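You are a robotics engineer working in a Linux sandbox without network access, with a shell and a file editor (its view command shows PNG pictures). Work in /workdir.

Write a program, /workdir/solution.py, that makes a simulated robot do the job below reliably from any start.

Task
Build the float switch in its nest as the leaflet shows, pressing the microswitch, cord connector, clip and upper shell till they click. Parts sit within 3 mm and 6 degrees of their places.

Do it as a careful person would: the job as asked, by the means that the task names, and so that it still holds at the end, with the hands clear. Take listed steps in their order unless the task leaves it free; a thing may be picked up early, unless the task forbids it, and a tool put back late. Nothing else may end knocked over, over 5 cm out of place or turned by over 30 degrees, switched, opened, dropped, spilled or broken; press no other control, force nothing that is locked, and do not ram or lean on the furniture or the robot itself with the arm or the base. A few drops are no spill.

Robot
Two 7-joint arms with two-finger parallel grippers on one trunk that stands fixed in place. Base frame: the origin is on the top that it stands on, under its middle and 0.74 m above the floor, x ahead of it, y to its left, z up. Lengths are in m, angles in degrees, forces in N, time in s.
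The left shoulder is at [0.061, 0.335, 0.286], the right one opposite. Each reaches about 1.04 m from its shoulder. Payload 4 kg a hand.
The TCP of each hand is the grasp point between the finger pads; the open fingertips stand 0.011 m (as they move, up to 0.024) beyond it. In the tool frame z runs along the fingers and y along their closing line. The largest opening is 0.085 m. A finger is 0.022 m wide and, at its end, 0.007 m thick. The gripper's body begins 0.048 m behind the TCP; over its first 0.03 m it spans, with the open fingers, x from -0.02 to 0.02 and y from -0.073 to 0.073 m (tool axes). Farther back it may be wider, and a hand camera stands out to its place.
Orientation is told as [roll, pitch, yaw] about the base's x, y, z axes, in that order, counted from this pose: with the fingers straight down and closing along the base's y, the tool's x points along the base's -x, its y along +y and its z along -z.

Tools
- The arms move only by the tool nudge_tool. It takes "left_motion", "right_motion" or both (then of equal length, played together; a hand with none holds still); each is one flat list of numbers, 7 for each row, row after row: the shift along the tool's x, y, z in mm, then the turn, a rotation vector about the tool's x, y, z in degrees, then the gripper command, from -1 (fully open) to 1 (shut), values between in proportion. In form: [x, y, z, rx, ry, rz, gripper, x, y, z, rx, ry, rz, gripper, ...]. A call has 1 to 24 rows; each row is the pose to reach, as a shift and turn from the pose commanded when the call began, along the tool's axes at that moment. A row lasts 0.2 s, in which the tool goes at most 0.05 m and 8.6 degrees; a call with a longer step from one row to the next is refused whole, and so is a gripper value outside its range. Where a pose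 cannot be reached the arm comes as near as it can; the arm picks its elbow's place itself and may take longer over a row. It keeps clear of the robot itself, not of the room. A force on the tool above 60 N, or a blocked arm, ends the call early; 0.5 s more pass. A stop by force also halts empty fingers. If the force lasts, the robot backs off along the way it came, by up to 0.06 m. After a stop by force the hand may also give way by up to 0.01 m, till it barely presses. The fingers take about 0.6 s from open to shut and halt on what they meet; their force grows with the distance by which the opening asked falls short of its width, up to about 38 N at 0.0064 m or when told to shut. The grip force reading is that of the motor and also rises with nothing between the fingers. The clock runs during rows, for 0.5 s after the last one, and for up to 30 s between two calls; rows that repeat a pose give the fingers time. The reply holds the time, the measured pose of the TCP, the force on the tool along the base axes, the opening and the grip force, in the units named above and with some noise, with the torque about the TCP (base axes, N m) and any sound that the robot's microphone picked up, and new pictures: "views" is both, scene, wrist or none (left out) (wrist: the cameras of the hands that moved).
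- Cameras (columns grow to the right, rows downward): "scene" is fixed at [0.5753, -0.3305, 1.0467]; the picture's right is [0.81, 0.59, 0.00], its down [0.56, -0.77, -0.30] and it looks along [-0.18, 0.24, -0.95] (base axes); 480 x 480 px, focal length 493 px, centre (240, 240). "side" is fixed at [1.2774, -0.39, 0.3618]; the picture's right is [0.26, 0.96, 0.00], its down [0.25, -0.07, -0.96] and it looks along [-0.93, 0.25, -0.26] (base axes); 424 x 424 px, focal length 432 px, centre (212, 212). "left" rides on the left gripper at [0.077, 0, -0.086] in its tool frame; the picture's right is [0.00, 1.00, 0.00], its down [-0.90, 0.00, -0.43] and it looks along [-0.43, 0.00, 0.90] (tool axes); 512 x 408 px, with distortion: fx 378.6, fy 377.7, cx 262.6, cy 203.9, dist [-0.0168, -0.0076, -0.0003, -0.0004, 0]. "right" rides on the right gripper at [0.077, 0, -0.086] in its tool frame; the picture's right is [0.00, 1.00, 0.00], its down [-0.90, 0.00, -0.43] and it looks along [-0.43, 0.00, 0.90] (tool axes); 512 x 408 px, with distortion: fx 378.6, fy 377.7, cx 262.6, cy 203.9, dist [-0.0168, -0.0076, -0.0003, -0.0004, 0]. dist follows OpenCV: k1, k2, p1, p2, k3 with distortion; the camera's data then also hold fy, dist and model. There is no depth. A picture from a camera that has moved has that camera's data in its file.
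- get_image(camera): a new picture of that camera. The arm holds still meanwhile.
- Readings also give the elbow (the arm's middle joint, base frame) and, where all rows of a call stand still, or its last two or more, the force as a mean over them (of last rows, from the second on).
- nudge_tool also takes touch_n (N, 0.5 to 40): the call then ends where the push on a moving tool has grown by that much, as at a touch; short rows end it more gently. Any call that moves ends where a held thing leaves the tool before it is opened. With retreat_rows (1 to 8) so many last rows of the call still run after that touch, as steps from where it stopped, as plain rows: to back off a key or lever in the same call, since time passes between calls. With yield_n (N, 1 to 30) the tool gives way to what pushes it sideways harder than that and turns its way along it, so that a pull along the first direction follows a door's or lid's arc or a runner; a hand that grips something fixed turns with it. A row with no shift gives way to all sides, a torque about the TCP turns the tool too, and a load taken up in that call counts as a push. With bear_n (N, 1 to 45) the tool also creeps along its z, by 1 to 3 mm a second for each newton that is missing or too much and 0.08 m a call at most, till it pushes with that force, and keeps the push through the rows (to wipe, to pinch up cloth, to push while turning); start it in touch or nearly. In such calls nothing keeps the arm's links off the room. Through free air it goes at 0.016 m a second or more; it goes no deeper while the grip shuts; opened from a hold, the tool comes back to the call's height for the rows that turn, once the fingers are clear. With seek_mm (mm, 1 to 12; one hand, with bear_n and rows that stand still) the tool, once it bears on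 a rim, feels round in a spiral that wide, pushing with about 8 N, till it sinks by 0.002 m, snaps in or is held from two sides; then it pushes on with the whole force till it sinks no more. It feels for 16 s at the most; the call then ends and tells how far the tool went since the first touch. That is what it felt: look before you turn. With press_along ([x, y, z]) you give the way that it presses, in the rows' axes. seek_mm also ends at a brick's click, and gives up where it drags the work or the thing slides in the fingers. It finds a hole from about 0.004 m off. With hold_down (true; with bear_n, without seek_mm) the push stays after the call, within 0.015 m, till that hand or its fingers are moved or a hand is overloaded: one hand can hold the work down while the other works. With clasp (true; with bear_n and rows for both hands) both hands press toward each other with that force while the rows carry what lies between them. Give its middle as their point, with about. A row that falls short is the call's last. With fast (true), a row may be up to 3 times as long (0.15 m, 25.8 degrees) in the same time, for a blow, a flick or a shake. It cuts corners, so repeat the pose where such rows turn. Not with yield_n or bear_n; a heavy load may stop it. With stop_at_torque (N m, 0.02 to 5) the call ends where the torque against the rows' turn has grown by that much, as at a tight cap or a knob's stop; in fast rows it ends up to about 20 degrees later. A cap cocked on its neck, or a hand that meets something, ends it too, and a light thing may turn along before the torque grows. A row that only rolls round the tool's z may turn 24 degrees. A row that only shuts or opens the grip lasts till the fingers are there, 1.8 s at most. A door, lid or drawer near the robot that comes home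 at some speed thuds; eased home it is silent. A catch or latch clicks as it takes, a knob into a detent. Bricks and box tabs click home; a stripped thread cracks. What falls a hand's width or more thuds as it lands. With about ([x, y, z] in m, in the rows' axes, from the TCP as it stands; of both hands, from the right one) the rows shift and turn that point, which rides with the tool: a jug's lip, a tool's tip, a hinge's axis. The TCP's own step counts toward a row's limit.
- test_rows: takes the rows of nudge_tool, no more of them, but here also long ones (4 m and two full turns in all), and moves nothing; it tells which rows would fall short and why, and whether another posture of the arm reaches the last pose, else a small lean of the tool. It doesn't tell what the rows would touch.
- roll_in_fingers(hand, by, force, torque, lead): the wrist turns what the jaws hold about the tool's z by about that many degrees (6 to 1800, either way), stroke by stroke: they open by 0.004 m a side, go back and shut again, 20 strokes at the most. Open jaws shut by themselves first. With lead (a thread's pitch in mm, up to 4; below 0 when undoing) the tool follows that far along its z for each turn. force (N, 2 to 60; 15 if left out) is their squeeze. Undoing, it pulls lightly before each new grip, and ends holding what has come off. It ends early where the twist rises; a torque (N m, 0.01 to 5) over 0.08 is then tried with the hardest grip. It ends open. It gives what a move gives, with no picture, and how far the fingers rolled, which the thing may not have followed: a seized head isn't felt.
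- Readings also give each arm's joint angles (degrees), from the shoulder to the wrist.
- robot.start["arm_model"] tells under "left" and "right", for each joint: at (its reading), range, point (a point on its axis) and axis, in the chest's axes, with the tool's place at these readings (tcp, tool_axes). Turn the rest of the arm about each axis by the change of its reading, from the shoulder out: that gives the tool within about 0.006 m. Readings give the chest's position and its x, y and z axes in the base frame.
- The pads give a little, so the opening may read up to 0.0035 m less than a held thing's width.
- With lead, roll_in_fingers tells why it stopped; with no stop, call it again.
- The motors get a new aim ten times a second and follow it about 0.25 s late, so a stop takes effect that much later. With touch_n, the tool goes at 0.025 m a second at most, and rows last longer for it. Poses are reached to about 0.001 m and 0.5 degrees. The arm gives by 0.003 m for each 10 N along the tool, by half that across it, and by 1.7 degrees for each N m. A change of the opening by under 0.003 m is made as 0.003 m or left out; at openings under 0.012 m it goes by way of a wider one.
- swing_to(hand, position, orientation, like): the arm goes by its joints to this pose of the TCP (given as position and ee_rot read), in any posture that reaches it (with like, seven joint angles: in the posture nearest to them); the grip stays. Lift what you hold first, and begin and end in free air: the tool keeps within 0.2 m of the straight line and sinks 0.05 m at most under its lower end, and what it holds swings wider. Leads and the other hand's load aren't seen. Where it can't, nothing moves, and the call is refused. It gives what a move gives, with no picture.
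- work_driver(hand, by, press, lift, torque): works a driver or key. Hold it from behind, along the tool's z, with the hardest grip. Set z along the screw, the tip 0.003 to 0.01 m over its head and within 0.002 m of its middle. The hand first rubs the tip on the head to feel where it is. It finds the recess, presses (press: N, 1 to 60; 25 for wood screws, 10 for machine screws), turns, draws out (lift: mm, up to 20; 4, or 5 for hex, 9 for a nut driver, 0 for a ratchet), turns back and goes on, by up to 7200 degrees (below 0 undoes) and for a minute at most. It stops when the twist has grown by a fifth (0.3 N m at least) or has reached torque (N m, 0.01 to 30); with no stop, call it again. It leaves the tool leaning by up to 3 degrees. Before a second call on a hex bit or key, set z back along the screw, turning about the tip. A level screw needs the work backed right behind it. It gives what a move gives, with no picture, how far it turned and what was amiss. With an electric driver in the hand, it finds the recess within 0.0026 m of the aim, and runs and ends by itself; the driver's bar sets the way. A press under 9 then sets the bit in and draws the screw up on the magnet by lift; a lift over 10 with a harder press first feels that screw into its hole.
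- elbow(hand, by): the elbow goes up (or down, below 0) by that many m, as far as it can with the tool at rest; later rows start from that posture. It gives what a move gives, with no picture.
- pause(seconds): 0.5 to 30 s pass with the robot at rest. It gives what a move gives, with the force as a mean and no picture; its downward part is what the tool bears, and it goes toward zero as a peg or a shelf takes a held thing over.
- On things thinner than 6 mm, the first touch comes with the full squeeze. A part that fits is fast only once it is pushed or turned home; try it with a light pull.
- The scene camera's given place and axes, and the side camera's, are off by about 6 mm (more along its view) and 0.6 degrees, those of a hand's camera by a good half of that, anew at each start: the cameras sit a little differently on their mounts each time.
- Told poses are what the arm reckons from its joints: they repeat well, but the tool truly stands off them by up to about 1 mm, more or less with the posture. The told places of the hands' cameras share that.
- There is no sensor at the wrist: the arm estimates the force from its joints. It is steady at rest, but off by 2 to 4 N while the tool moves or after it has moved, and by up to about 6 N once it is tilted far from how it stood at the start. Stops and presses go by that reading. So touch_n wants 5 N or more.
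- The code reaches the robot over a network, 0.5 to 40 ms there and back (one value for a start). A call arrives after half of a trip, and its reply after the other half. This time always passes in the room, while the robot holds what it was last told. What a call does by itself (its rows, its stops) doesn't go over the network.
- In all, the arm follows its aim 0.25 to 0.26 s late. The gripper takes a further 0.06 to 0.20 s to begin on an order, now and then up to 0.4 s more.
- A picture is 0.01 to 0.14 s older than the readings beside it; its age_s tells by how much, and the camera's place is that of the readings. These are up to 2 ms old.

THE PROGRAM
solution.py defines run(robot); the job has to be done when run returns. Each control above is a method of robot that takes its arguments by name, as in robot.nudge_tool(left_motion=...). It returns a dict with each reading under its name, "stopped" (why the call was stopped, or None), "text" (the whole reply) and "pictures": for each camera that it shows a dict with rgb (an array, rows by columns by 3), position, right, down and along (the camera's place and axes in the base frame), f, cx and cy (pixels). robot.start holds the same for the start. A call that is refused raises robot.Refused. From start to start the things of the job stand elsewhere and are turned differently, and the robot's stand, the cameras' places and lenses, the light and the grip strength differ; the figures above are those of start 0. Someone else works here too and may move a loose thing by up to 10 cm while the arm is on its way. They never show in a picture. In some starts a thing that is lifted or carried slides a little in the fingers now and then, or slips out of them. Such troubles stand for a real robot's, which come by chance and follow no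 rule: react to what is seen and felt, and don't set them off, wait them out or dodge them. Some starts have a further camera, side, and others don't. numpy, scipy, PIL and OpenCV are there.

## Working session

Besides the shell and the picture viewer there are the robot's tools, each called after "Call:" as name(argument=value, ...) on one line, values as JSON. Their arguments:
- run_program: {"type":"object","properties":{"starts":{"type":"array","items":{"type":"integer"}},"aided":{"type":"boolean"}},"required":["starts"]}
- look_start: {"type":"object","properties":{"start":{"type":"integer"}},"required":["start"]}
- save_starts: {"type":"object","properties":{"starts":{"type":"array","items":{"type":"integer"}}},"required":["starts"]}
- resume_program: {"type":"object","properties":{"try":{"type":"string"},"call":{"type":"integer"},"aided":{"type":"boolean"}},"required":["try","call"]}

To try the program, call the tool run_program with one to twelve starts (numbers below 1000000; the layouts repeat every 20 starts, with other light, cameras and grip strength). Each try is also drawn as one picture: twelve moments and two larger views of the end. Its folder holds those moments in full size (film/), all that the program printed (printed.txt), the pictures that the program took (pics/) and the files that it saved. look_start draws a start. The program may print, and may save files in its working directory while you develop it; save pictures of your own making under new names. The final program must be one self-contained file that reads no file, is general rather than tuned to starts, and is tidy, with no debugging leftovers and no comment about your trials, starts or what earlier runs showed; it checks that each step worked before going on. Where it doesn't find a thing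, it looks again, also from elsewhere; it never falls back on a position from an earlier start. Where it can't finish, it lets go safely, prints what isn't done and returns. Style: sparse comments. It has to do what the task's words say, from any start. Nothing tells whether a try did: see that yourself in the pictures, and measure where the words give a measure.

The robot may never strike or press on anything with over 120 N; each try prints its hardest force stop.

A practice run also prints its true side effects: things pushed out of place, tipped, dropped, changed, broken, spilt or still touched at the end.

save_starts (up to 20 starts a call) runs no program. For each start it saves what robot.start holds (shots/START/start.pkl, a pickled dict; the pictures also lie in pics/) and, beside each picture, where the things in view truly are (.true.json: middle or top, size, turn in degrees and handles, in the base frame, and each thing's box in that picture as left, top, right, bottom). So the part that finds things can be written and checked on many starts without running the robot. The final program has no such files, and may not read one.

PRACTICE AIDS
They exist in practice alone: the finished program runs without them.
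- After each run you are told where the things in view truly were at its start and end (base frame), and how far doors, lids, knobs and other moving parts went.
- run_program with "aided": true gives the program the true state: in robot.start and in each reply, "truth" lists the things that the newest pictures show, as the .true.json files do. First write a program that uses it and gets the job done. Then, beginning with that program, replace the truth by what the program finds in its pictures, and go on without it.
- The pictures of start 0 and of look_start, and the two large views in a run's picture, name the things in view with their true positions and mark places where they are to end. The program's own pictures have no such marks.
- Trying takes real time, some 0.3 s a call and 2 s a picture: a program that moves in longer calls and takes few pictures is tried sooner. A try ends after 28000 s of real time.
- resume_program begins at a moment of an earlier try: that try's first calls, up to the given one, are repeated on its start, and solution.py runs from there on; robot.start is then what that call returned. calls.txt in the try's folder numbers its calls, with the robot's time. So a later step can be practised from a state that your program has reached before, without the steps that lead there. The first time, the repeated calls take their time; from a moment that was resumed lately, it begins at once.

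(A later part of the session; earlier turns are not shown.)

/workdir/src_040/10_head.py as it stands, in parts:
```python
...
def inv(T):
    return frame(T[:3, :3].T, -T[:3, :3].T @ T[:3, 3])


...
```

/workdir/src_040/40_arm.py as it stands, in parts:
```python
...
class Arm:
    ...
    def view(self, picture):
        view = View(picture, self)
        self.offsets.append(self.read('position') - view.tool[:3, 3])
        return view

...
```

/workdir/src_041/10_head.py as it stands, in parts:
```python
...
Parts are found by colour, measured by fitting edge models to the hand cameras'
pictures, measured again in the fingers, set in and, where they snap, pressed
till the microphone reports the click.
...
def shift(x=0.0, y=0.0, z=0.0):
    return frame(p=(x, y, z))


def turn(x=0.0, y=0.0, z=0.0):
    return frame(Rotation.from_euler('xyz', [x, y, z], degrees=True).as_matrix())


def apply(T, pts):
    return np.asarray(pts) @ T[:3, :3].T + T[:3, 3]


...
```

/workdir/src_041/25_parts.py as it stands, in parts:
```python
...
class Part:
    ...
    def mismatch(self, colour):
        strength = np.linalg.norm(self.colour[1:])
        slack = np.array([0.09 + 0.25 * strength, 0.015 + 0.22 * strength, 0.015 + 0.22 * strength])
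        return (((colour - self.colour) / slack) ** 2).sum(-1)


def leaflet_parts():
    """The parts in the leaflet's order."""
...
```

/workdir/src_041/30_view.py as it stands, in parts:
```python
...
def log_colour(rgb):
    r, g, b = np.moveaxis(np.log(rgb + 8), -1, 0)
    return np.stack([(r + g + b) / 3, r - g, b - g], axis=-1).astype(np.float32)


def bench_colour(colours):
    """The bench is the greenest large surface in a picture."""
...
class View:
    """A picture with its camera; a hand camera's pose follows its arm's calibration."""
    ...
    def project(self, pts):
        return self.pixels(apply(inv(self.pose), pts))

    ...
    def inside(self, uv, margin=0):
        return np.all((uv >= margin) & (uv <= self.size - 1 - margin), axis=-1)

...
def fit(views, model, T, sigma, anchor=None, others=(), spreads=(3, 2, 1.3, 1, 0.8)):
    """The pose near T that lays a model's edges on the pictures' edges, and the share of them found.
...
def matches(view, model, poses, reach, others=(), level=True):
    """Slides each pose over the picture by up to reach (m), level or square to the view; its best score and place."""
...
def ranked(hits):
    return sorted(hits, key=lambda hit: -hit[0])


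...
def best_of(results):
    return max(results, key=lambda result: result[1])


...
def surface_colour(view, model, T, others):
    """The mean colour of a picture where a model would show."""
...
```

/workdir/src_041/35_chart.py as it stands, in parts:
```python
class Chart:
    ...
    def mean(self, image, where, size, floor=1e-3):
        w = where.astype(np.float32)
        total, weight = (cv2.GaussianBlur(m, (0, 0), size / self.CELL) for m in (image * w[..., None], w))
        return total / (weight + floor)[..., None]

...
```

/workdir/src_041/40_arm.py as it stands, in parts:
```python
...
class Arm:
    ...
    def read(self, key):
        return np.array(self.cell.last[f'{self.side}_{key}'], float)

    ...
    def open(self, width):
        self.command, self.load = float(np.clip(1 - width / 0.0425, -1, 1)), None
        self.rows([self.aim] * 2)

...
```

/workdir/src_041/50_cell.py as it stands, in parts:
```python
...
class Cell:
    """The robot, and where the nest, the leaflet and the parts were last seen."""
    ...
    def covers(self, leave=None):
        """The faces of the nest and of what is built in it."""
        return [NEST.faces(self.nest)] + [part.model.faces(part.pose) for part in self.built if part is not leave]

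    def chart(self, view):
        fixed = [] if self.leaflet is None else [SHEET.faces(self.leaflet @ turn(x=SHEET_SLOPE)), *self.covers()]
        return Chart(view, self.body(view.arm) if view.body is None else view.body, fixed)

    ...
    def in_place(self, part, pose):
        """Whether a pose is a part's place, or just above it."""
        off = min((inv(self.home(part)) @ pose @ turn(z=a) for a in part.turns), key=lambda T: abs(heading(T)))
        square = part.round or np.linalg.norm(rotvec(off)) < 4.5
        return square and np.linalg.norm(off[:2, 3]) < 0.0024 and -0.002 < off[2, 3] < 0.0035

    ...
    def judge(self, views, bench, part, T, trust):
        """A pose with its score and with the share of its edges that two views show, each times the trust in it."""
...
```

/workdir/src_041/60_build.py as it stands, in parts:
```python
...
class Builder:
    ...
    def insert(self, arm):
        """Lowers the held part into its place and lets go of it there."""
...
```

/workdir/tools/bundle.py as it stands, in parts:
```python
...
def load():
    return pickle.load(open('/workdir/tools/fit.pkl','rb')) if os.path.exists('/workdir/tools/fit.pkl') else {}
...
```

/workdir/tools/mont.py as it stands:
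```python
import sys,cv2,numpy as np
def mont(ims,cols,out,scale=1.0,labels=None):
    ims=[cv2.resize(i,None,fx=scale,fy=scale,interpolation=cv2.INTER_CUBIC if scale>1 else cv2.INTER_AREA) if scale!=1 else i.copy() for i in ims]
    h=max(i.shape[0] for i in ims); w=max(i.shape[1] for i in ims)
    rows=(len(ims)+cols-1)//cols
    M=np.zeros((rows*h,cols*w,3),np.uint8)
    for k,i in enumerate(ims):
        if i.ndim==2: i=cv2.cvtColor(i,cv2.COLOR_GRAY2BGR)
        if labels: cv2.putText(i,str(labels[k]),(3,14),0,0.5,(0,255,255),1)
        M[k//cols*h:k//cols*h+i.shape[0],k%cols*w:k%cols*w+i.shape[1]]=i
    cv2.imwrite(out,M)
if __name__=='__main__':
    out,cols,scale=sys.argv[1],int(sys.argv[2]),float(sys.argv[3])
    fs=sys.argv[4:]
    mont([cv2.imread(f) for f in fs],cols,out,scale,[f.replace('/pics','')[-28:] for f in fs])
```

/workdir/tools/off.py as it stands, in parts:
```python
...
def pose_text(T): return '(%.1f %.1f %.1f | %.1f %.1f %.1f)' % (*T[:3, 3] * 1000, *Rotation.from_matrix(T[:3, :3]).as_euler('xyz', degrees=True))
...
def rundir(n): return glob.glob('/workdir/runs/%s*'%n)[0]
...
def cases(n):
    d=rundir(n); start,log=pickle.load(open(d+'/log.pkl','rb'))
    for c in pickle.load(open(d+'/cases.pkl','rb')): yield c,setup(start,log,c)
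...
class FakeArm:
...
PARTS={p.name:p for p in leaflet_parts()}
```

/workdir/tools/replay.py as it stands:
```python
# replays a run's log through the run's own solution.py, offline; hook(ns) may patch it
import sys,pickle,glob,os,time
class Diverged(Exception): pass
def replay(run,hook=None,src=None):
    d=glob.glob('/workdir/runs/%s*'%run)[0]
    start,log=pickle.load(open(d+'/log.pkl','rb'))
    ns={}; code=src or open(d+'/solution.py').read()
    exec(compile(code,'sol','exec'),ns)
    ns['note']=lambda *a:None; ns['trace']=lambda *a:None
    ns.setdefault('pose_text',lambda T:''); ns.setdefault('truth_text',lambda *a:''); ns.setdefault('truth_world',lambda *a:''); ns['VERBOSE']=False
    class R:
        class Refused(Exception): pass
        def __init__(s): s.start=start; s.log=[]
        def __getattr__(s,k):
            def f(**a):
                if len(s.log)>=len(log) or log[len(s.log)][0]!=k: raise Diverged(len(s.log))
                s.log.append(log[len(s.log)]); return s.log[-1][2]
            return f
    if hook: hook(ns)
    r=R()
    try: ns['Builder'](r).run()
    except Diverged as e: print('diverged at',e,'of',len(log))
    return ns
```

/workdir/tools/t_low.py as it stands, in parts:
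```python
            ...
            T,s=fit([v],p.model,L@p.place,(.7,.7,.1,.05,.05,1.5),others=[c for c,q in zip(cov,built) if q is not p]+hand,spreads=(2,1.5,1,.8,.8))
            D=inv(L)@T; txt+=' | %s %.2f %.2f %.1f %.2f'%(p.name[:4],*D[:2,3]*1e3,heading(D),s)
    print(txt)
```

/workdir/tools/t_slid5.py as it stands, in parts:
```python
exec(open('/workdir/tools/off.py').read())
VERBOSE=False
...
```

```bash
cd /workdir; cat > tools/t_home.py <<'EOF'
exec(open('/workdir/tools/off.py').read())
VERBOSE=False
for run in sys.argv[1:]:
  for k,(c,(b,cell,part,v1,v2)) in enumerate(cases(run)):
    if any(p not in cell.built for p in cell.parts[:cell.parts.index(part)]): continue
    home=cell.home(part); model=part.model; cov=cell.covers()
    if not v1.inside(v1.project(apply(home,[model.middle]))[0],10): print(run,k,part.name,'not in view'); continue
    bench=cell.chart(v1).bench
    out=[]
    t0=time.time()
    mid=shift(*model.middle)
    poses=[home@mid@turn(a,b_,c_)@inv(mid) for a in (-15,0,15) for b_ in (-24,-12,0,12,24) for c_ in (-10,0,10)]
    hits=ranked(matches(v1,model,poses,0.005,cov))
    T1,s1=best_of(fit([v1],model,T,(2,2,2,5,5,5),shift(*apply(T,model.middle)),cov) for T in [home]+[T for _,T in hits[:3]])
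    T2,s2=best_of(fit([v1,v2],model,T,(2,2,2,5,5,5),shift(*apply(T,model.middle)),cov) for T in [home,T1]+[T for _,T in hits[:3]])
    _,sc,sh=cell.judge([v1,v2],bench,part,T2,1.0)
    f=c['found']
    fs=cell.judge([v1,v2],bench,part,f,1.0)[1:] if f is not None else (0,0)
    print(run,k,part.name,'one %.2f'%s1,pose_text(inv(home)@T1),'two %.2f'%s2,pose_text(inv(home)@T2),'judge %.1f %.2f'%(sc,sh),'| was',None if f is None else pose_text(inv(home)@f),'%.1f %.2f'%fs,'%.1fs'%(time.time()-t0),flush=True)
EOF
python3 tools/t_home.py 041_start108
```

```text
041_start108 0 cord connector one 0.62 (-0.5 0.7 0.8 | -0.0 0.6 1.9) two 0.60 (-0.4 0.7 1.2 | 0.0 1.0 2.0) judge 7.9 0.62 | was None 0.0 0.00 0.3s
041_start108 1 cord connector one 0.69 (-0.7 0.6 0.0 | -1.3 -0.5 3.2) two 0.70 (-0.7 0.7 0.2 | -1.4 -0.5 2.9) judge 6.1 0.35 | was None 0.0 0.00 0.2s
041_start108 2 cord connector one 0.71 (-1.2 -0.5 0.5 | 1.7 1.2 1.2) two 0.70 (-0.4 -0.4 1.2 | 2.3 0.9 1.3) judge 9.0 0.68 | was None 0.0 0.00 0.2s
041_start108 3 cord connector one 0.73 (0.5 -1.0 1.1 | -0.3 0.2 2.9) two 0.73 (0.6 -1.0 1.3 | -0.4 0.0 2.9) judge 8.0 0.61 | was None 0.0 0.00 0.2s
041_start108 4 cord connector one 0.70 (-1.1 -1.7 0.5 | 0.1 1.5 2.2) two 0.72 (0.3 -1.3 1.9 | -0.6 0.2 2.9) judge 11.2 0.72 | was None 0.0 0.00 0.3s
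041_start108 5 cord connector one 0.70 (-1.2 -1.1 0.6 | 1.0 1.3 2.1) two 0.65 (-0.4 -1.2 1.3 | -0.1 0.9 2.6) judge 11.0 0.69 | was None 0.0 0.00 0.2s
041_start108 6 cord connector one 0.22 (-3.3 -3.1 0.1 | 0.1 -11.9 -10.5) two 0.64 (-0.7 -0.1 -0.1 | 0.1 1.1 1.8) judge 5.2 0.41 | was None 0.0 0.00 0.2s
041_start108 7 cord connector one 0.61 (-2.6 -1.8 -0.1 | -1.5 10.0 1.5) two 0.66 (-1.6 -1.3 0.1 | 0.4 1.0 1.7) judge 9.1 0.68 | was None 0.0 0.00 0.2s
041_start108 8 cord connector one 0.78 (0.6 -1.4 1.6 | -0.5 -3.1 1.8) two 0.71 (0.3 -1.3 1.6 | -0.3 -1.3 2.4) judge 11.9 0.71 | was None 0.0 0.00 0.3s
041_start108 9 cord connector one 0.66 (-0.2 -1.3 1.0 | -0.5 0.3 3.0) two 0.65 (0.0 -1.0 1.5 | -0.5 0.4 2.8) judge 11.8 0.65 | was (-2.8 -1.2 2.1 | -0.5 11.6 2.0) 7.6 0.47 0.3s
041_start108 10 cord connector one 0.27 (-1.1 -0.3 0.0 | -1.6 4.8 1.5) two 0.29 (-1.2 -0.7 0.8 | -2.9 6.5 1.8) judge 0.0 0.00 | was (-35.6 -101.4 -13.8 | 0.0 0.0 -0.3) 5.9 0.40 0.3s
041_start108 11 ball cage one 0.58 (0.7 -0.3 1.0 | -0.3 0.4 -0.2) two 0.55 (0.3 -0.4 0.5 | -0.4 0.4 -0.1) judge 14.3 0.56 | was (-1.3 -1.3 13.0 | -6.9 17.5 -1.5) 12.1 0.42 0.7s
041_start108 12 ball cage one 0.60 (0.8 -0.2 1.1 | 0.2 0.4 -0.3) two 0.51 (0.2 -0.4 0.1 | 0.2 0.0 -0.2) judge 14.1 0.55 | was (1.3 -1.4 6.6 | -5.5 -10.4 0.4) 14.4 0.50 0.7s
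041_start108 13 ball cage one 0.55 (-1.2 -0.4 -2.1 | 8.3 1.1 -0.2) two 0.47 (-1.7 -0.5 -3.1 | 7.5 1.4 -0.0) judge 12.9 0.51 | was (2.0 -1.8 24.2 | 177.5 -11.0 -179.6) 10.8 0.51 0.7s
041_start108 14 ball cage one 0.50 (4.2 0.2 -1.5 | 9.0 -14.3 0.1) two 0.40 (4.3 -0.1 -2.1 | 7.3 -13.6 0.6) judge 10.3 0.42 | was (1.0 -0.3 8.5 | -14.6 3.2 179.4) 13.8 0.48 0.8s
041_start108 15 ball cage one 0.52 (-6.6 -4.7 0.8 | -16.8 23.5 -7.5) two 0.49 (-0.1 -0.6 0.3 | -1.4 0.1 -0.0) judge 13.2 0.50 | was (-0.2 -0.5 16.0 | 169.9 1.6 -0.5) 16.0 0.72 0.8s
041_start108 16 ball cage one 0.49 (7.5 0.3 -1.4 | 10.0 -16.8 -0.0) two 0.46 (7.8 -0.0 -1.2 | 7.9 -18.1 0.2) judge 7.1 0.34 | was None 0.0 0.00 0.7s
041_start108 17 ball cage one 0.64 (-4.5 -2.3 1.7 | -1.0 13.7 0.2) two 0.60 (-4.2 -2.3 2.2 | -0.9 13.5 0.2) judge 10.6 0.50 | was (-0.9 1.7 17.8 | -178.9 22.6 0.2) 8.1 0.47 0.7s
041_start108 18 ball cage one 0.28 (-4.0 5.1 0.4 | 13.2 -12.0 9.6) two 0.23 (-3.8 5.0 0.2 | 12.8 -13.2 9.8) judge 0.0 0.00 | was (-22.2 114.9 -12.1 | -0.0 -0.0 -2.2) 14.3 0.53 0.7s
041_start108 19 ball cage one 0.31 (5.1 3.1 -0.2 | -15.1 -8.2 -1.4) two 0.24 (2.7 6.5 1.3 | 17.1 -0.5 -9.6) judge 0.0 0.00 | was (-38.2 65.1 4.4 | -180.0 0.0 -3.2) 13.4 0.64 0.8s
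```

```bash
cd /workdir; cat tools/t_sits.py tools/collect.py tools/stat_built.py | head -150; ls view/*.pkl | head -80; grep -h -B3 -A14 "slipped out" runs/03[7-9]*/notes.txt runs/040*/notes.txt | grep -E "slipped|astray |=====|hover|grasp|built" | cut -c1-150
```

```text
sys_path=__import__('sys').path.insert(0,'/workdir/tools')
from replay import *
import numpy as np
def hook(ns):
    old=ns['Builder'].sits; fit,shift,turn=ns['fit'],ns['shift'],ns['turn']
    def sits(self,view,part):
        ok=old(self,view,part)
        half=shift(*part.model.middle)@turn(z=180)@shift(*-part.model.middle)
        s=[fit([view],part.model,T,(1.5,1.5,1.5,2,2,2),others=self.cell.covers(part))[1] for T in (part.pose,part.pose@half)]
        print('%s %.2f/%.2f'%(part.name[-5:],*s),end='  ',flush=True)
        return ok
    ns['Builder'].sits=sits
for run in sys.argv[1:]:
    print(run,end=' '); replay(run,hook)
import pickle
class Cell:
    def __init__(self, robot):
        self.robot = robot; self.last = robot.start
        self.arms = [Arm(self, 'right'), Arm(self, 'left')]
        t = {t['name']: t for t in robot.start['truth']}['leaflet']
        self.leaflet = shift(*t['centre'][:2], 0) @ turn(z=t['yaw']) @ shift(y=-0.0965)
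    def call(self, name, **a):
        self.last = getattr(self.robot, name)(**a)
        if self.last['stopped']: print('STOP', self.last['stopped'])
        return self.last
    def room_gap(self, s):
        u, v, z = apply(inv(self.leaflet), s[:, :3]).T
        d = np.max([z * 0.451 - v * 0.892, z - 0.265, np.abs(u) - 0.21], axis=0)
        return (d - s[:, 3]).min()
CAM = frame(np.array([[0, 1, 0], [-0.903, 0, -0.43], [-0.43, 0, 0.903]]).T, (0.077, 0, -0.086))
def run(robot):
    np.set_printoptions(precision=4, suppress=True, linewidth=150)
    c = Cell(robot); A, L = c.arms
    L.rise(0.1); L.park()
    T = {t['name']: t for t in robot.start['truth']}
    T['nest'] = dict(centre=NEST, yaw=0)
    log = []
    for name in ['nest', 'lower shell', 'ball cage', 'microswitch', 'cord connector', 'striker', 'cage clip', 'upper shell']:
        big = name in ('upper shell', 'lower shell')
        dist = 0.22 if name == 'nest' else 0.155 if big else 0.135
        todo = [(0, y, dist) for y in (0, 45, 90, 135, 180, 225, 270, 315)] + [(25.5, y, dist) for y in (10, 190)] + [(-40, y, dist + 0.025) for y in (0, 90, 180, 270)]
        if name == 'nest': todo += [(0, y, 0.16) for y in (0, 90, 180, 270)]
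        done = 0
        while todo:
            for t in c.last.get('truth', []): T[t['name']] = t
            opts = []
            for k, (pitch, y, d) in enumerate(todo):
                R = turn(0, pitch, y + T[name]['yaw']) @ DOWN
                P = shift(*T[name]['centre']) @ R @ frame(CAM[:3, :3]) @ shift(z=-d, y=0.008) @ inv(CAM)
                H = shift(z=0.05) @ P
                q, cost = A.posture([H, P])
                if q is not None: opts.append((np.abs(q - A.joints).max(), k, q, P))
            if not opts: print('skip', name, todo); break
            _, k, q, P = min(opts, key=lambda o: o[0])
            A.swing(q)
            o = A.line(P, hold=2, views='wrist')
            log.append((name, todo.pop(k), o))
            A.rise(0.05)
        print(name, c.last['time'])
    pickle.dump(log, open('log.pkl', 'wb'))
import glob,re,sys,numpy as np,collections
np.set_printoptions(precision=2,suppress=True,linewidth=170)
D=collections.defaultdict(list)
for g in sys.argv[1:]:
  for f in sorted(glob.glob('/workdir/runs/'+g+'/notes.txt')):
    L=open(f).read().splitlines()
    if not any('ALL DONE' in l for l in L): continue
    seen=collections.Counter(); part=''
    for l in L:
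        if l.startswith('====='): part=l[6:].rsplit(' ',2)[0]
        m=re.match(r'built (.*?) \((.*?)\) (\S+)',l)
        if m:
            seen[m[1]]+=1
            D[m[1],min(seen[m[1]],2)].append([float(x) for x in m[2].replace('|','').split()]+[float(m[3])])
        m=re.match(r'press touch \((.*?)\)',l)
        if m: D[part,'touch'].append([float(x) for x in m[1].replace('|','').split()]+[0])
        m=re.match(r'down \((.*?)\).*proud (\S+)',l)
        if m: D[part,'down'].append([float(x) for x in m[1].replace('|','').split()]+[float(m[2])])
for k,v in D.items():
    v=np.array(v); print(k,len(v)); print('    min',v.min(0),'\n    max',v.max(0))
view/follow_036_start33.pkl
view/follow_036_start40.pkl
view/follow_036_start45.pkl
view/follow_036_start46.pkl
view/follow_036_start48.pkl
view/follow_036_start49.pkl
view/follow_036_start50.pkl
view/follow_036_start51.pkl
view/follow_036_start52.pkl
view/follow_036_start53.pkl
view/follow_036_start54.pkl
view/follow_036_start55.pkl
view/follow_037_start57.pkl
view/follow_037_start58.pkl
view/follow_037_start59.pkl
view/follow_037_start60.pkl
view/follow_037_start61.pkl
view/follow_037_start62.pkl
view/follow_037_start63.pkl
view/follow_037_start64.pkl
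view/follow_037_start65.pkl
view/follow_037_start66.pkl
view/follow_037_start67.pkl
view/follow_037_start68.pkl
view/follow_038_start62.pkl
view/follow_038_start67.pkl
view/follow_038_start69.pkl
view/follow_038_start70.pkl
view/follow_038_start71.pkl
view/follow_038_start72.pkl
view/follow_038_start73.pkl
view/follow_038_start74.pkl
view/follow_038_start75.pkl
view/follow_038_start77.pkl
view/follow_038_start78.pkl
view/follow_038_start79.pkl
view/follow_039_start86.pkl
view/follow_040_start85.pkl
view/follow_040_start97.pkl
view/fres_036_start33.pkl
view/fres_036_start40.pkl
view/fres_036_start45.pkl
view/fres_036_start46.pkl
view/fres_036_start48.pkl
view/fres_036_start49.pkl
view/fres_036_start50.pkl
view/fres_036_start51.pkl
view/fres_036_start52.pkl
view/fres_036_start53.pkl
view/fres_036_start54.pkl
view/fres_036_start55.pkl
view/fres_037_start57.pkl
view/fres_037_start58.pkl
view/fres_037_start59.pkl
view/fres_037_start60.pkl
view/fres_037_start61.pkl
view/fres_037_start62.pkl
view/fres_037_start63.pkl
view/fres_037_start64.pkl
view/fres_037_start65.pkl
view/fres_037_start66.pkl
view/fres_037_start67.pkl
view/fres_037_start68.pkl
view/route108.pkl
view/set_ball_cage.pkl
view/set_clip.pkl
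view/set_cord_connector.pkl
view/set_lower_shell.pkl
view/set_microswitch.pkl
view/set_steel_ball.pkl
view/set_striker.pkl
view/set_upper_shell.pkl
TROUBLE the ball cage slipped out of the fingers 194.3 121
===== ball cage 194.3 121
astray ball cage score 14.898 share 0.798 [ 291.4 -167.     8.1] yaw 57.504 lean 179.982 
astray took 5.767 views 124 126
grasp (48, 0) False right width 0.046 lie 90.001
===== ball cage 244.6 142
astray ball cage score 9.237 share 0.433 [ 253.7 -107.    13. ] yaw 90.496 lean 90.004 
astray took 17.324 views 145 147
grasp (36, 0) False left width 0.046 lie 0.0
hover error (-0.3 0.3 48.1 | -0.1 0.0 -0.3)
TROUBLE the steel ball slipped out of the fingers 325.4 245
===== steel ball 325.4 245
astray steel ball score 6.539 share 0.554 [431.3 -49.1  26.1] yaw -0.0 lean 0.0 
astray took 0.365 views 248 250
===== clip 334.5 251
grasp (0, 0) True right width 0.033 lie None
TROUBLE the lower shell slipped out of the fingers 36.1 26
===== lower shell 36.1 26
astray lower shell score 29.688 share 0.747 [202.5 -55.3   9.1] yaw 39.406 lean 0.01 
astray took 4.051 views 29 31
grasp (0, 0) True left width 0.052 lie None
TROUBLE the lower shell slipped out of the fingers 64.0 41
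===== lower shell 64.0 41
astray lower shell score 30.0 share 0.752 [197.3 -58.4   9.2] yaw 39.555 lean 0.015 
astray took 3.916 views 43 45
grasp (0, 0) True left width 0.052 lie None
hover error (0.3 0.6 53.2 | 0.0 0.0 -0.1)
TROUBLE Trouble('the ball cage slipped out of the fingers') 176.2 121
===== ball cage 176.2 121
astray ball cage score 19.639 share 0.733 [354.8   2.7   8. ] yaw -55.536 lean 0.009 
astray took 4.927 views 124 126
grasp (0, 0) True left width 0.027 lie None
hover error (1.0 -0.1 43.5 | -0.0 -0.1 -0.0)
TROUBLE Trouble('the microswitch slipped out of the fingers') 116.6 70
===== microswitch 116.6 70
astray microswitch score 10.691 share 0.645 [534.6  34.1  10.5] yaw -22.068 lean 90.009 
astray took 7.607 views 73 75
grasp (36, 0) False left width 0.028 lie 0.0
===== microswitch 170.2 93
astray microswitch score 12.707 share 0.74 [524.6  63.9   5.2] yaw -88.532 lean 179.876 
hover error (0.8 -0.1 44.5 | 0.0 -0.2 -0.3)
TROUBLE Trouble('the cord connector slipped out of the fingers') 131.8 86
===== cord connector 131.8 86
astray cord connector score 2.805 share 0.258 [638.7 -95.2   8. ] yaw 123.058 lean 179.999 
astray took 11.908 views 89 91
astray cord connector score 1.908 share 0.215 [637.6 -94.7  10.5] yaw -68.081 lean 45.001 
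astray took 19.745 views 130 132
astray cord connector score 3.785 share 0.237 [573.8  70.2  36.4] yaw -88.81 lean 92.619 
astray took 7.452 views 136 138
TROUBLE Trouble('the steel ball slipped out of the fingers') 255.6 164
===== steel ball 255.6 164
astray steel ball score 6.138 share 0.543 [616.5 -81.7   9.3] yaw -3.803 lean 0.002 
astray took 0.391 views 167 169
grasp (0, 0) True right width 0.019 lie None
hover error (0.3 -0.4 48.4 | -0.1 -0.2 -0.1)
```

```bash
cd /workdir; cat > tools/mk_sits.py <<'EOF'
import sys; sys.path.insert(0,'/workdir/tools')
from replay import *
import numpy as np, cv2
cv2.setNumThreads(1)
for run in sys.argv[1:]:
    D=[]
    def hook(ns):
        old=ns['Builder'].sits
        def sits(self,view,part):
            ok=old(self,view,part); cell=self.cell
            pic=cell.robot.log[-1][2]['pictures'][view.arm.side]
            D.append(dict(part=part.name,ok=ok,pic=pic,width=view.arm.width,mount=view.arm.mount,stray=view.arm.stray,side=view.arm.side,nest=cell.nest,leaflet=cell.leaflet,
                          built=[(p.name,p.pose) for p in cell.built],index=len(cell.robot.log)-1))
            return ok
        ns['Builder'].sits=sits
    replay(run,hook)
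    pickle.dump(D,open('/workdir/view/sits_%s.pkl'%run,'wb')); print(run,len(D),flush=True)
EOF
export OMP_NUM_THREADS=1 OPENBLAS_NUM_THREADS=1
(python3 tools/mk_sits.py 041_start98 041_start103 041_start104 041_start105 041_start106 041_start107 040_start92 040_start93 040_start94 040_start95 > /tmp/a.txt 2>&1 &
python3 tools/mk_sits.py 041_start109 041_start110 041_start111 041_start112 041_start113 040_start97 040_start99 040_start100 040_start101 040_start102 > /tmp/b.txt 2>&1 ; wait); cat /tmp/a.txt /tmp/b.txt
```

```text
The float switch is built.
041_start98 8
Trouble: the ball cage is not as it was seen
The float switch is built.
041_start103 8
The float switch is built.
041_start104 8
The float switch is built.
041_start105 8
The float switch is built.
041_start106 8
The float switch is built.
041_start107 8
The float switch is built.
040_start92 8
The float switch is built.
040_start93 8
diverged at 230 of 276
040_start94 7
Trouble: the ball cage is not as it was seen
diverged at 170 of 367
040_start95 3
Trouble: the microswitch is not as it was seen
The float switch is built.
041_start109 8
Trouble: the cord connector is not as it was seen
The float switch is built.
041_start110 8
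The float switch is built.
041_start111 8
The float switch is built.
041_start112 8
Trouble: the microswitch is not as it was seen
Trouble: the ball cage slipped out of the fingers
The float switch is built.
041_start113 8
Trouble: the microswitch is not as it was seen
The float switch is built.
040_start97 8
The float switch is built.
040_start99 8
The float switch is built.
040_start100 8
Trouble: the steel ball slipped out of the fingers
The float switch is built.
040_start101 8
The float switch is built.
040_start102 8
```

```bash
cd /workdir; cat > tools/t_empty.py <<'EOF'
exec(open('/workdir/tools/off.py').read())
VERBOSE=False
R=collections.defaultdict(list)
for f in sorted(glob.glob('/workdir/view/sits_*.pkl')):
    for d in pickle.load(open(f,'rb')):
        cell=Cell.__new__(Cell); cell.parts=leaflet_parts(); cell.nest=d['nest']; cell.built=[]
        for n,T in d['built']:
            p=next(p for p in cell.parts if p.name==n); p.pose=T; cell.built.append(p)
        a=FakeArm(d); a.stray=d['stray']; v=View(d['pic'],a)
        bench=bench_colour(log_colour(v.rgb[:250:4,::4]).reshape(-1,3))
        k=len(cell.built)
        for tag,part in (('there',cell.parts[k-1]),('empty',cell.parts[k] if k<8 else None)):
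            if part is None: continue
            T,share=fit([v],part.model,cell.home(part),(1.5,1.5,1.5,2,2,2),others=cell.covers(part))
            ok=cell.in_place(part,T)
            mis=part.mismatch(surface_colour(v,part.model,T,cell.covers(part))-bench)
            R[part.name,tag].append((round(share,2),int(ok),round(float(mis))))
for k in sorted(R): print(k,sorted(R[k]))
EOF
python3 tools/t_empty.py
```

```text
('ball cage', 'empty') [(0.16, 1, 441), (0.16, 1, 814), (0.19, 1, 446), (0.19, 1, 537), (0.2, 1, 470), (0.2, 1, 489), (0.2, 1, 495), (0.2, 1, 812), (0.21, 1, 565), (0.21, 1, 581), (0.22, 1, 476), (0.24, 1, 494), (0.24, 1, 871), (0.24, 1, 887), (0.25, 1, 699), (0.25, 1, 789), (0.26, 1, 836), (0.26, 1, 934), (0.27, 1, 807), (0.28, 1, 773)]
('ball cage', 'there') [(0.66, 1, 17), (0.7, 1, 13), (0.73, 1, 0), (0.73, 1, 13), (0.74, 1, 1), (0.74, 1, 12), (0.75, 1, 3), (0.76, 1, 4), (0.76, 1, 11), (0.76, 1, 13), (0.77, 1, 4), (0.78, 1, 2), (0.79, 1, 3), (0.79, 1, 4), (0.79, 1, 12), (0.8, 1, 4), (0.81, 1, 2), (0.81, 1, 2), (0.83, 1, 4)]
('clip', 'empty') [(0.2, 1, 23), (0.2, 1, 24), (0.22, 1, 24), (0.23, 1, 24), (0.24, 1, 24), (0.25, 0, 23), (0.25, 1, 23), (0.26, 0, 23), (0.27, 1, 22), (0.27, 1, 23), (0.28, 1, 22), (0.29, 0, 24), (0.29, 1, 23), (0.29, 1, 23), (0.3, 1, 22), (0.3, 1, 23), (0.3, 1, 23), (0.32, 1, 22), (0.34, 1, 23)]
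('clip', 'there') [(0.62, 1, 0), (0.68, 1, 0), (0.69, 1, 0), (0.71, 1, 0), (0.72, 1, 0), (0.73, 1, 0), (0.74, 1, 1), (0.75, 1, 0), (0.75, 1, 0), (0.76, 1, 0), (0.76, 1, 0), (0.77, 1, 0), (0.81, 1, 0), (0.82, 1, 0), (0.82, 1, 0), (0.84, 1, 0), (0.85, 1, 0), (0.85, 1, 0), (0.86, 1, 0)]
('cord connector', 'empty') [(0.2, 1, 50), (0.21, 1, 37), (0.22, 1, 46), (0.22, 1, 56), (0.22, 1, 57), (0.24, 1, 47), (0.25, 1, 15), (0.25, 1, 16), (0.25, 1, 47), (0.26, 1, 44), (0.27, 1, 55), (0.28, 1, 42), (0.29, 1, 12), (0.29, 1, 14), (0.29, 1, 19), (0.29, 1, 38), (0.31, 1, 16), (0.31, 1, 64), (0.32, 1, 17), (0.35, 1, 13)]
('cord connector', 'there') [(0.56, 1, 3), (0.69, 1, 3), (0.71, 1, 8), (0.73, 1, 4), (0.74, 1, 3), (0.74, 1, 6), (0.75, 1, 10), (0.76, 1, 3), (0.79, 1, 3), (0.79, 1, 3), (0.79, 1, 4), (0.79, 1, 7), (0.81, 1, 2), (0.81, 1, 7), (0.82, 1, 2), (0.82, 1, 3), (0.82, 1, 3), (0.83, 1, 8), (0.85, 1, 8), (0.86, 1, 4)]
('lower shell', 'there') [(0.68, 1, 2), (0.69, 1, 1), (0.72, 1, 5), (0.73, 1, 3), (0.75, 1, 3), (0.76, 1, 2), (0.77, 1, 2), (0.77, 1, 3), (0.78, 1, 1), (0.78, 1, 3), (0.79, 1, 3), (0.8, 1, 3), (0.81, 1, 2), (0.81, 1, 2), (0.81, 1, 2), (0.81, 1, 3), (0.82, 1, 2), (0.82, 1, 3), (0.82, 1, 3), (0.83, 1, 4)]
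('microswitch', 'empty') [(0.31, 1, 617), (0.32, 1, 501), (0.32, 1, 534), (0.32, 1, 568), (0.32, 1, 606), (0.33, 1, 491), (0.33, 1, 573), (0.34, 1, 539), (0.34, 1, 541), (0.34, 1, 594), (0.35, 1, 512), (0.35, 1, 547), (0.35, 1, 576), (0.35, 1, 607), (0.35, 1, 640), (0.37, 1, 597), (0.37, 1, 603), (0.38, 1, 458), (0.39, 1, 479), (0.39, 1, 658)]
('microswitch', 'there') [(0.53, 1, 39), (0.55, 1, 32), (0.55, 1, 34), (0.59, 1, 35), (0.64, 1, 18), (0.66, 1, 38), (0.69, 1, 25), (0.69, 1, 26), (0.71, 1, 24), (0.71, 1, 26), (0.71, 1, 31), (0.75, 1, 27), (0.76, 1, 31), (0.76, 1, 37), (0.77, 1, 23), (0.77, 1, 32), (0.77, 1, 41), (0.79, 1, 27), (0.79, 1, 32), (0.81, 1, 36)]
('steel ball', 'empty') [(0.11, 1, 9), (0.11, 1, 13), (0.13, 1, 5), (0.13, 1, 7), (0.13, 1, 10), (0.13, 1, 17), (0.14, 1, 3), (0.14, 1, 3), (0.14, 1, 15), (0.15, 1, 1), (0.15, 1, 5), (0.15, 1, 6), (0.15, 1, 8), (0.16, 1, 4), (0.17, 1, 10), (0.19, 1, 3), (0.19, 1, 4), (0.2, 1, 5), (0.24, 1, 4)]
('steel ball', 'there') [(0.41, 1, 4), (0.42, 1, 13), (0.44, 1, 12), (0.47, 1, 10), (0.58, 1, 10), (0.59, 1, 1), (0.6, 1, 7), (0.63, 1, 7), (0.64, 1, 8), (0.64, 1, 10), (0.67, 1, 9), (0.68, 1, 6), (0.69, 1, 10), (0.7, 1, 9), (0.7, 1, 9), (0.71, 1, 4), (0.71, 1, 8), (0.73, 1, 6), (0.75, 1, 8)]
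('striker', 'empty') [(0.22, 1, 22), (0.22, 1, 23), (0.23, 1, 23), (0.25, 1, 22), (0.25, 1, 23), (0.26, 1, 22), (0.26, 1, 22), (0.26, 1, 22), (0.26, 1, 23), (0.28, 1, 23), (0.3, 1, 22), (0.3, 1, 23), (0.33, 1, 25), (0.36, 1, 25), (0.37, 1, 24), (0.37, 1, 24), (0.39, 1, 24), (0.4, 1, 24), (0.46, 1, 25)]
('striker', 'there') [(0.63, 1, 2), (0.65, 1, 2), (0.68, 1, 1), (0.74, 1, 1), (0.75, 1, 1), (0.75, 1, 1), (0.76, 1, 1), (0.77, 1, 1), (0.77, 1, 1), (0.77, 1, 2), (0.78, 1, 2), (0.8, 1, 1), (0.8, 1, 1), (0.8, 1, 1), (0.8, 1, 2), (0.81, 1, 2), (0.83, 1, 1), (0.83, 1, 2), (0.84, 1, 2)]
('upper shell', 'empty') [(0.28, 1, 21), (0.3, 1, 19), (0.31, 1, 18), (0.31, 1, 19), (0.31, 1, 20), (0.32, 1, 18), (0.32, 1, 21), (0.33, 1, 20), (0.34, 1, 19), (0.34, 1, 20), (0.34, 1, 21), (0.35, 1, 19), (0.36, 1, 20), (0.36, 1, 21), (0.38, 1, 18), (0.43, 1, 20), (0.45, 1, 18), (0.46, 1, 19), (0.48, 1, 18)]
('upper shell', 'there') [(0.67, 1, 0), (0.73, 1, 0), (0.74, 1, 1), (0.75, 1, 0), (0.78, 1, 0), (0.79, 1, 0), (0.79, 1, 0), (0.79, 1, 1), (0.87, 1, 0), (0.87, 1, 1), (0.88, 1, 1), (0.91, 1, 1), (0.91, 1, 1), (0.92, 1, 0), (0.92, 1, 0), (0.94, 1, 0), (0.94, 1, 1), (0.95, 1, 1)]
```

```bash
cd /workdir; cat > /tmp/c.py <<'EOF'
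exec(open('/workdir/tools/off.py').read())
VERBOSE=False
R=collections.defaultdict(list)
for f in sorted(glob.glob('/workdir/view/sits_*.pkl')):
    for d in pickle.load(open(f,'rb')):
        cell=Cell.__new__(Cell); cell.parts=leaflet_parts(); cell.nest=d['nest']; cell.built=[]; cell.leaflet=d['leaflet']
        for n,T in d['built']:
            p=next(p for p in cell.parts if p.name==n); p.pose=T; cell.built.append(p)
        a=FakeArm(d); a.stray=d['stray']; v=View(d['pic'],a); v.body=np.zeros((0,4))
        bench=cell.chart(v).bench
        part=cell.built[-1]
        T,share=fit([v],part.model,cell.home(part),(1.5,1.5,1.5,2,2,2),others=cell.covers(part))
        c=surface_colour(v,part.model,T,cell.covers(part))-bench
        R[part.name].append(np.r_[c,part.mismatch(c)])
for k in R: print(k,PARTS[k].colour,'\n   mean',np.mean(R[k],0),'sd',np.std(R[k],0),'max',np.max(R[k],0)[3])
R=collections.defaultdict(list)
for run in sorted(glob.glob('/workdir/runs/0[23]*')):
    run=run.split('/')[-1]
    try: cs=pickle.load(open(rundir(run)+'/cases.pkl','rb'))
    except Exception: continue
    for k,c in enumerate(cs):
        if c['part']=='microswitch' and c['truth']: print(run,k,c['truth']['centre'],c['truth']['tilt'],c['found'] is not None, (apply(inv(c['nest']),c['truth']['centre'])*1000).round())
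EOF
python3 /tmp/c.py
```

```text
lower shell [-0.3  -0.5   0.66] 
   mean [-0.728 -0.632  0.7    2.66 ] sd [0.077 0.029 0.009 0.784] max 4.301230440867414
microswitch [-0.42  0.11  0.07] 
   mean [-0.998  0.062  0.183 30.883] sd [0.063 0.017 0.027 6.157] max 43.0497372792705
cord connector [-0.18  0.05  0.12] 
   mean [-0.404  0.042  0.133  5.243] sd [0.101 0.019 0.042 3.806] max 11.625226454255532
ball cage [0.2  0.08 0.04] 
   mean [-0.11   0.083  0.049  8.535] sd [0.099 0.007 0.005 4.79 ] max 18.55794546553819
striker [-0.25 -0.6  -0.32] 
   mean [-0.482 -0.681 -0.371  1.607] sd [0.097 0.087 0.041 0.373] max 2.2635382250592553
steel ball [0.25 0.07 0.08] 
   mean [-0.013  0.014  0.036  9.321] sd [0.064 0.024 0.015 3.524] max 16.183831916205563
clip [ 0.1   0.27 -1.15] 
   mean [-0.089  0.278 -1.08   0.353] sd [0.056 0.014 0.041 0.18 ] max 0.6878497971389079
upper shell [-0.05  1.    0.03] 
   mean [-0.311  0.978  0.015  0.642] sd [0.058 0.026 0.008 0.251] max 1.155979238841099
025_start21 1 [0.156, -0.169, 0.005] 0 True [-296.  -68.    5.]
025_start21 2 [0.155, -0.169, 0.005] 0 True [-297.  -68.    5.]
025_start22 1 [0.314, -0.086, 0.005] 0 True [-189.  -37.    5.]
025_start23 1 [0.411, -0.029, 0.005] 180 True [-91.  21.   5.]
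025_start23 2 [0.411, -0.029, 0.005] 180 True [-91.  21.   5.]
025_start23 3 [0.371, 0.009, 0.005] 180 True [-131.   59.    5.]
025_start23 4 [0.495, 0.057, 0.005] 180 True [-10. 106.   5.]
025_start23 5 [0.47, 0.054, 0.005] 180 True [-35. 103.   5.]
025_start23 6 [0.47, 0.058, 0.005] 180 True [-35. 107.   5.]
025_start23 7 [0.468, 0.055, 0.005] 180 True [-37. 104.   5.]
025_start23 8 [0.468, 0.057, 0.006] 178 True [-35. 108.   6.]
025_start23 9 [0.467, 0.057, 0.005] 180 True [-38. 107.   5.]
025_start24 1 [0.52, -0.158, 0.005] 0 True [  16. -107.    6.]
028_start25 1 [0.29, 0.025, 0.005] 180 True [-216.  223.    5.]
028_start25 2 [0.276, -0.034, 0.005] 180 True [-184.  171.    5.]
028_start25 3 [0.277, -0.033, 0.005] 180 True [-184.  173.    5.]
028_start25 4 [0.302, -0.133, 0.014] 90 True [-95. 120.  14.]
028_start25 5 [0.302, -0.157, 0.005] 0 True [-78. 103.   5.]
028_start26 1 [0.348, 0.199, 0.005] 180 True [-155.  249.    5.]
028_start26 2 [0.348, 0.199, 0.005] 180 True [-155.  249.    5.]
028_start26 3 [0.369, 0.101, 0.005] 180 True [-134.  151.    5.]
028_start26 4 [0.37, 0.102, 0.005] 180 True [-133.  152.    5.]
028_start26 5 [0.42, 0.054, 0.014] 90 True [-83. 104.  14.]
028_start26 6 [0.469, 0.054, 0.005] 0 True [-34. 104.   5.]
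028_start27 2 [-0.046, 0.123, 0.005] 0 True [-177. -345.    5.]
028_start28 1 [0.074, -0.145, 0.009] 90 True [-228.  -95.    9.]
028_start28 2 [0.21, -0.153, 0.005] 180 True [ -92. -103.    5.]
028_start28 3 [0.209, -0.154, 0.005] 180 True [ -93. -104.    5.]
028_start28 4 [0.207, -0.156, 0.006] 175 True [ -95. -106.    6.]
028_start28 5 [0.208, -0.157, 0.005] 180 True [ -94. -107.    5.]
028_start28 6 [0.207, -0.159, 0.005] 180 True [ -95. -109.    5.]
028_start28 7 [0.215, -0.155, 0.014] 90 True [ -87. -105.   14.]
028_start28 8 [0.213, -0.153, 0.005] 0 True [ -89. -103.    5.]
028_start28 9 [0.216, -0.153, 0.005] 0 True [ -86. -103.    5.]
028_start28 10 [0.212, -0.154, 0.005] 0 True [ -90. -104.    5.]
028_start28 11 [0.212, -0.154, 0.005] 0 True [ -90. -104.    5.]
028_start28 12 [0.213, -0.155, 0.005] 0 True [ -89. -105.    5.]
028_start28 13 [0.212, -0.154, 0.005] 0 True [ -90. -104.    5.]
029_start29 2 [0.537, -0.048, 0.025] 147 False [35.  2. 25.]
029_start29 3 [0.537, -0.048, 0.025] 147 False [35.  2. 25.]
029_start29 4 [0.537, -0.048, 0.025] 147 False [35.  2. 25.]
029_start29 5 [0.537, -0.048, 0.025] 147 False [35.  2. 25.]
029_start29 6 [0.537, -0.048, 0.025] 147 False [35.  2. 25.]
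029_start29 7 [0.537, -0.048, 0.025] 147 False [35.  2. 25.]
029_start29 8 [0.537, -0.048, 0.025] 147 False [35.  2. 25.]
029_start29 9 [0.537, -0.048, 0.025] 147 False [35.  2. 25.]
029_start29 10 [0.537, -0.048, 0.025] 147 False [35.  2. 25.]
029_start29 11 [0.537, -0.048, 0.025] 147 False [35.  2. 25.]
029_start29 12 [0.537, -0.048, 0.025] 147 False [35.  2. 25.]
029_start29 13 [0.537, -0.048, 0.025] 147 False [35.  2. 25.]
029_start29 14 [0.537, -0.048, 0.025] 147 False [35.  2. 25.]
029_start29 15 [0.537, -0.048, 0.025] 147 False [35.  2. 25.]
029_start29 16 [0.537, -0.048, 0.025] 147 False [35.  2. 25.]
029_start29 17 [0.537, -0.048, 0.025] 147 False [35.  2. 25.]
029_start29 18 [0.537, -0.048, 0.025] 147 False [35.  2. 25.]
029_start29 19 [0.537, -0.048, 0.025] 147 True [35.  2. 25.]
029_start29 20 [0.537, -0.048, 0.025] 147 False [35.  2. 25.]
029_start29 21 [0.537, -0.048, 0.025] 147 False [35.  2. 25.]
029_start29 22 [0.537, -0.048, 0.025] 147 False [35.  2. 25.]
029_start29 23 [0.537, -0.048, 0.025] 147 False [35.  2. 25.]
029_start29 24 [0.537, -0.048, 0.025] 147 False [35.  2. 25.]
029_start29 25 [0.537, -0.048, 0.025] 147 False [35.  2. 25.]
029_start29 26 [0.537, -0.048, 0.025] 147 True [35.  2. 25.]
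029_start29 27 [0.537, -0.047, 0.025] 146 False [35.  3. 25.]
029_start29 28 [0.537, -0.047, 0.025] 146 False [35.  3. 25.]
029_start29 29 [0.537, -0.047, 0.025] 146 False [35.  3. 25.]
029_start29 30 [0.537, -0.047, 0.025] 146 False [35.  3. 25.]
029_start29 31 [0.537, -0.047, 0.025] 146 False [35.  3. 25.]
029_start29 32 [0.537, -0.047, 0.025] 146 False [35.  3. 25.]
029_start29 33 [0.537, -0.047, 0.025] 146 False [35.  3. 25.]
029_start29 34 [0.537, -0.047, 0.025] 146 False [35.  3. 25.]
029_start29 35 [0.537, -0.047, 0.025] 146 False [35.  3. 25.]
029_start29 36 [0.537, -0.047, 0.025] 146 False [35.  3. 25.]
029_start29 37 [0.537, -0.047, 0.025] 146 False [35.  3. 25.]
029_start29 38 [0.537, -0.047, 0.025] 146 False [35.  3. 25.]
029_start29 39 [0.537, -0.047, 0.025] 146 False [35.  3. 25.]
029_start29 40 [0.537, -0.047, 0.025] 146 False [35.  3. 25.]
029_start29 41 [0.537, -0.047, 0.025] 146 False [35.  3. 25.]
029_start29 42 [0.537, -0.047, 0.025] 146 False [35.  3. 25.]
029_start29 43 [0.537, -0.047, 0.025] 146 False [35.  3. 25.]
029_start29 44 [0.537, -0.047, 0.025] 146 False [35.  3. 25.]
029_start29 45 [0.537, -0.047, 0.025] 146 False [35.  3. 25.]
029_start29 46 [0.537, -0.047, 0.025] 146 False [35.  3. 25.]
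029_start29 47 [0.537, -0.047, 0.025] 146 False [35.  3. 25.]
029_start29 48 [0.537, -0.047, 0.025] 146 False [35.  3. 25.]
029_start29 49 [0.537, -0.047, 0.025] 146 False [35.  3. 25.]
029_start29 50 [0.537, -0.047, 0.025] 146 False [35.  3. 25.]
029_start29 51 [0.537, -0.047, 0.025] 146 False [35.  3. 25.]
029_start29 52 [0.537, -0.047, 0.025] 146 False [35.  3. 25.]
029_start29 53 [0.537, -0.047, 0.025] 146 False [35.  3. 25.]
029_start29 54 [0.537, -0.047, 0.025] 146 False [35.  3. 25.]
029_start29 55 [0.537, -0.047, 0.025] 146 True [35.  3. 25.]
029_start29 56 [0.537, -0.047, 0.025] 146 False [35.  3. 25.]
029_start29 57 [0.537, -0.047, 0.025] 146 False [35.  3. 25.]
029_start29 58 [0.537, -0.047, 0.025] 146 False [35.  3. 25.]
029_start29 59 [0.537, -0.047, 0.025] 146 False [35.  3. 25.]
029_start29 60 [0.537, -0.047, 0.025] 146 False [35.  3. 25.]
029_start29 61 [0.537, -0.047, 0.025] 146 False [35.  3. 25.]
029_start29 62 [0.537, -0.047, 0.025] 146 False [35.  3. 25.]
029_start29 63 [0.537, -0.047, 0.025] 146 False [35.  3. 25.]
029_start29 64 [0.537, -0.047, 0.025] 146 False [35.  3. 25.]
029_start29 65 [0.537, -0.047, 0.025] 146 False [35.  3. 25.]
029_start29 66 [0.537, -0.047, 0.025] 146 False [35.  3. 25.]
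029_start29 67 [0.537, -0.047, 0.025] 146 False [35.  3. 25.]
029_start29 68 [0.537, -0.047, 0.025] 146 False [35.  3. 25.]
029_start29 69 [0.537, -0.047, 0.025] 146 False [35.  3. 25.]
029_start29 70 [0.537, -0.047, 0.025] 146 False [35.  3. 25.]
029_start29 71 [0.537, -0.047, 0.025] 146 False [35.  3. 25.]
029_start29 72 [0.537, -0.047, 0.025] 146 False [35.  3. 25.]
029_start29 73 [0.537, -0.047, 0.025] 146 False [35.  3. 25.]
029_start29 74 [0.537, -0.047, 0.025] 146 False [35.  3. 25.]
029_start29 75 [0.537, -0.047, 0.025] 146 True [35.  3. 25.]
029_start29 76 [0.537, -0.047, 0.025] 146 False [35.  3. 25.]
029_start29 77 [0.537, -0.047, 0.025] 146 False [35.  3. 25.]
029_start29 78 [0.537, -0.047, 0.025] 146 False [35.  3. 25.]
029_start29 79 [0.537, -0.047, 0.025] 146 False [35.  3. 25.]
029_start29 80 [0.537, -0.047, 0.025] 146 False [35.  3. 25.]
029_start29 81 [0.537, -0.047, 0.025] 146 False [35.  3. 25.]
029_start29 82 [0.537, -0.047, 0.025] 146 False [35.  3. 25.]
029_start29 83 [0.537, -0.047, 0.025] 146 False [35.  3. 25.]
029_start29 84 [0.537, -0.047, 0.025] 146 False [35.  3. 25.]
029_start29 85 [0.537, -0.047, 0.025] 146 True [35.  3. 25.]
029_start29 86 [0.52, -0.152, 0.005] 180 True [  17. -102.    5.]
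029_start29 87 [0.52, -0.152, 0.014] 90 True [  17. -102.   14.]
029_start29 88 [0.521, -0.151, 0.005] 0 True [  18. -101.    5.]
029_start30 3 [0.504, -0.138, 0.005] 0 True [ 50. -86.   5.]
029_start31 2 [0.431, -0.092, 0.013] 180 True [ 28. -41.  13.]
029_start31 3 [0.472, -0.161, 0.005] 180 True [  69. -110.    5.]
029_start31 4 [0.47, -0.161, 0.014] 90 True [  67. -110.   14.]
029_start31 5 [0.47, -0.16, 0.005] 0 True [  67. -109.    5.]
029_start32 2 [0.411, -0.229, 0.005] 180 False [ 76. 111.   5.]
029_start32 3 [0.411, -0.229, 0.005] 180 True [ 76. 111.   5.]
029_start32 4 [0.421, -0.29, 0.014] 90 True [137. 121.  14.]
029_start32 5 [0.4, -0.265, 0.005] 0 True [112. 100.   5.]
```

```bash
cd /workdir; python3 tools/stat_built.py '03[6-9]*' '04*' | grep -A2 -E "', [12]\)" | cut -c1-120; cat tools/ed.py
```

```text
('lower shell', 1) 69
    min [-1.1  -0.5  -2.6  -0.6  -0.7  -0.3   0.64] 
    max [2.3  0.4  1.1  0.4  0.9  0.4  0.84]
--
('microswitch', 1) 69
    min [-0.6  -0.4   0.1  -0.2  -1.5  -0.7   0.47] 
    max [0.7  0.3  2.1  0.6  1.9  1.   0.88]
--
('microswitch', 2) 12
    min [-0.3 -0.3 -0.3 -0.2 -1.4 -0.4  0.6] 
    max [ 0.5  -0.    1.    0.3   0.7   0.3   0.77]
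--
('cord connector', 1) 69
    min [-0.4  -0.5   0.6  -0.9  -1.2  -1.    0.56] 
    max [0.9  0.4  1.7  0.6  1.5  0.9  0.86]
--
('cord connector', 2) 12
    min [-0.1  -0.4  -0.3  -0.3  -1.   -0.8   0.62] 
    max [0.7  0.1  1.   0.6  1.1  0.6  0.84]
--
('ball cage', 1) 69
    min [-0.8  -0.5   0.2  -0.2  -0.5  -0.5   0.59] 
    max [0.8  0.5  1.   0.6  0.4  0.4  0.83]
--
('striker', 1) 69
    min [-0.8  -0.7   0.   -1.   -1.3  -0.9   0.48] 
    max [0.7  0.7  1.   1.   0.5  0.7  0.84]
--
('steel ball', 1) 68
    min [-0.6  -0.5  -0.6  -1.3  -0.7  -0.4   0.39] 
    max [0.7  0.4  0.7  0.3  0.7  0.3  0.76]
--
('clip', 1) 69
    min [-0.9  -0.6   1.   -0.2  -1.   -0.5   0.58] 
    max [1.1  0.4  2.4  0.4  0.6  0.4  0.86]
--
('clip', 2) 12
    min [-0.7  -0.3   0.3  -0.1  -1.1  -0.4   0.61] 
    max [0.6  0.4  1.   0.2  0.5  0.2  0.84]
--
('upper shell', 1) 69
    min [-0.4  -0.4   0.2  -0.7  -1.4  -0.4   0.45] 
    max [0.8  0.9  2.3  1.2  1.3  1.   0.95]
--
('upper shell', 2) 12
    min [-0.2  -0.3  -0.2  -0.   -1.9  -0.3   0.87] 
    max [ 0.7   0.4   0.6   0.3  -1.3   0.5   0.93]
('lower shell', 2) 1
    min [ 0.4  -0.4  -1.5  -0.3  -0.6   0.1   0.76] 
    max [ 0.4  -0.4  -1.5  -0.3  -0.6   0.1   0.76]
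def sub(path, old, new, n=1):
    path='/workdir/src/'+path if '/' not in path else path
    s=open(path).read()
    assert s.count(old)==n, (path, old, s.count(old))
    open(path,'w').write(s.replace(old,new))
```

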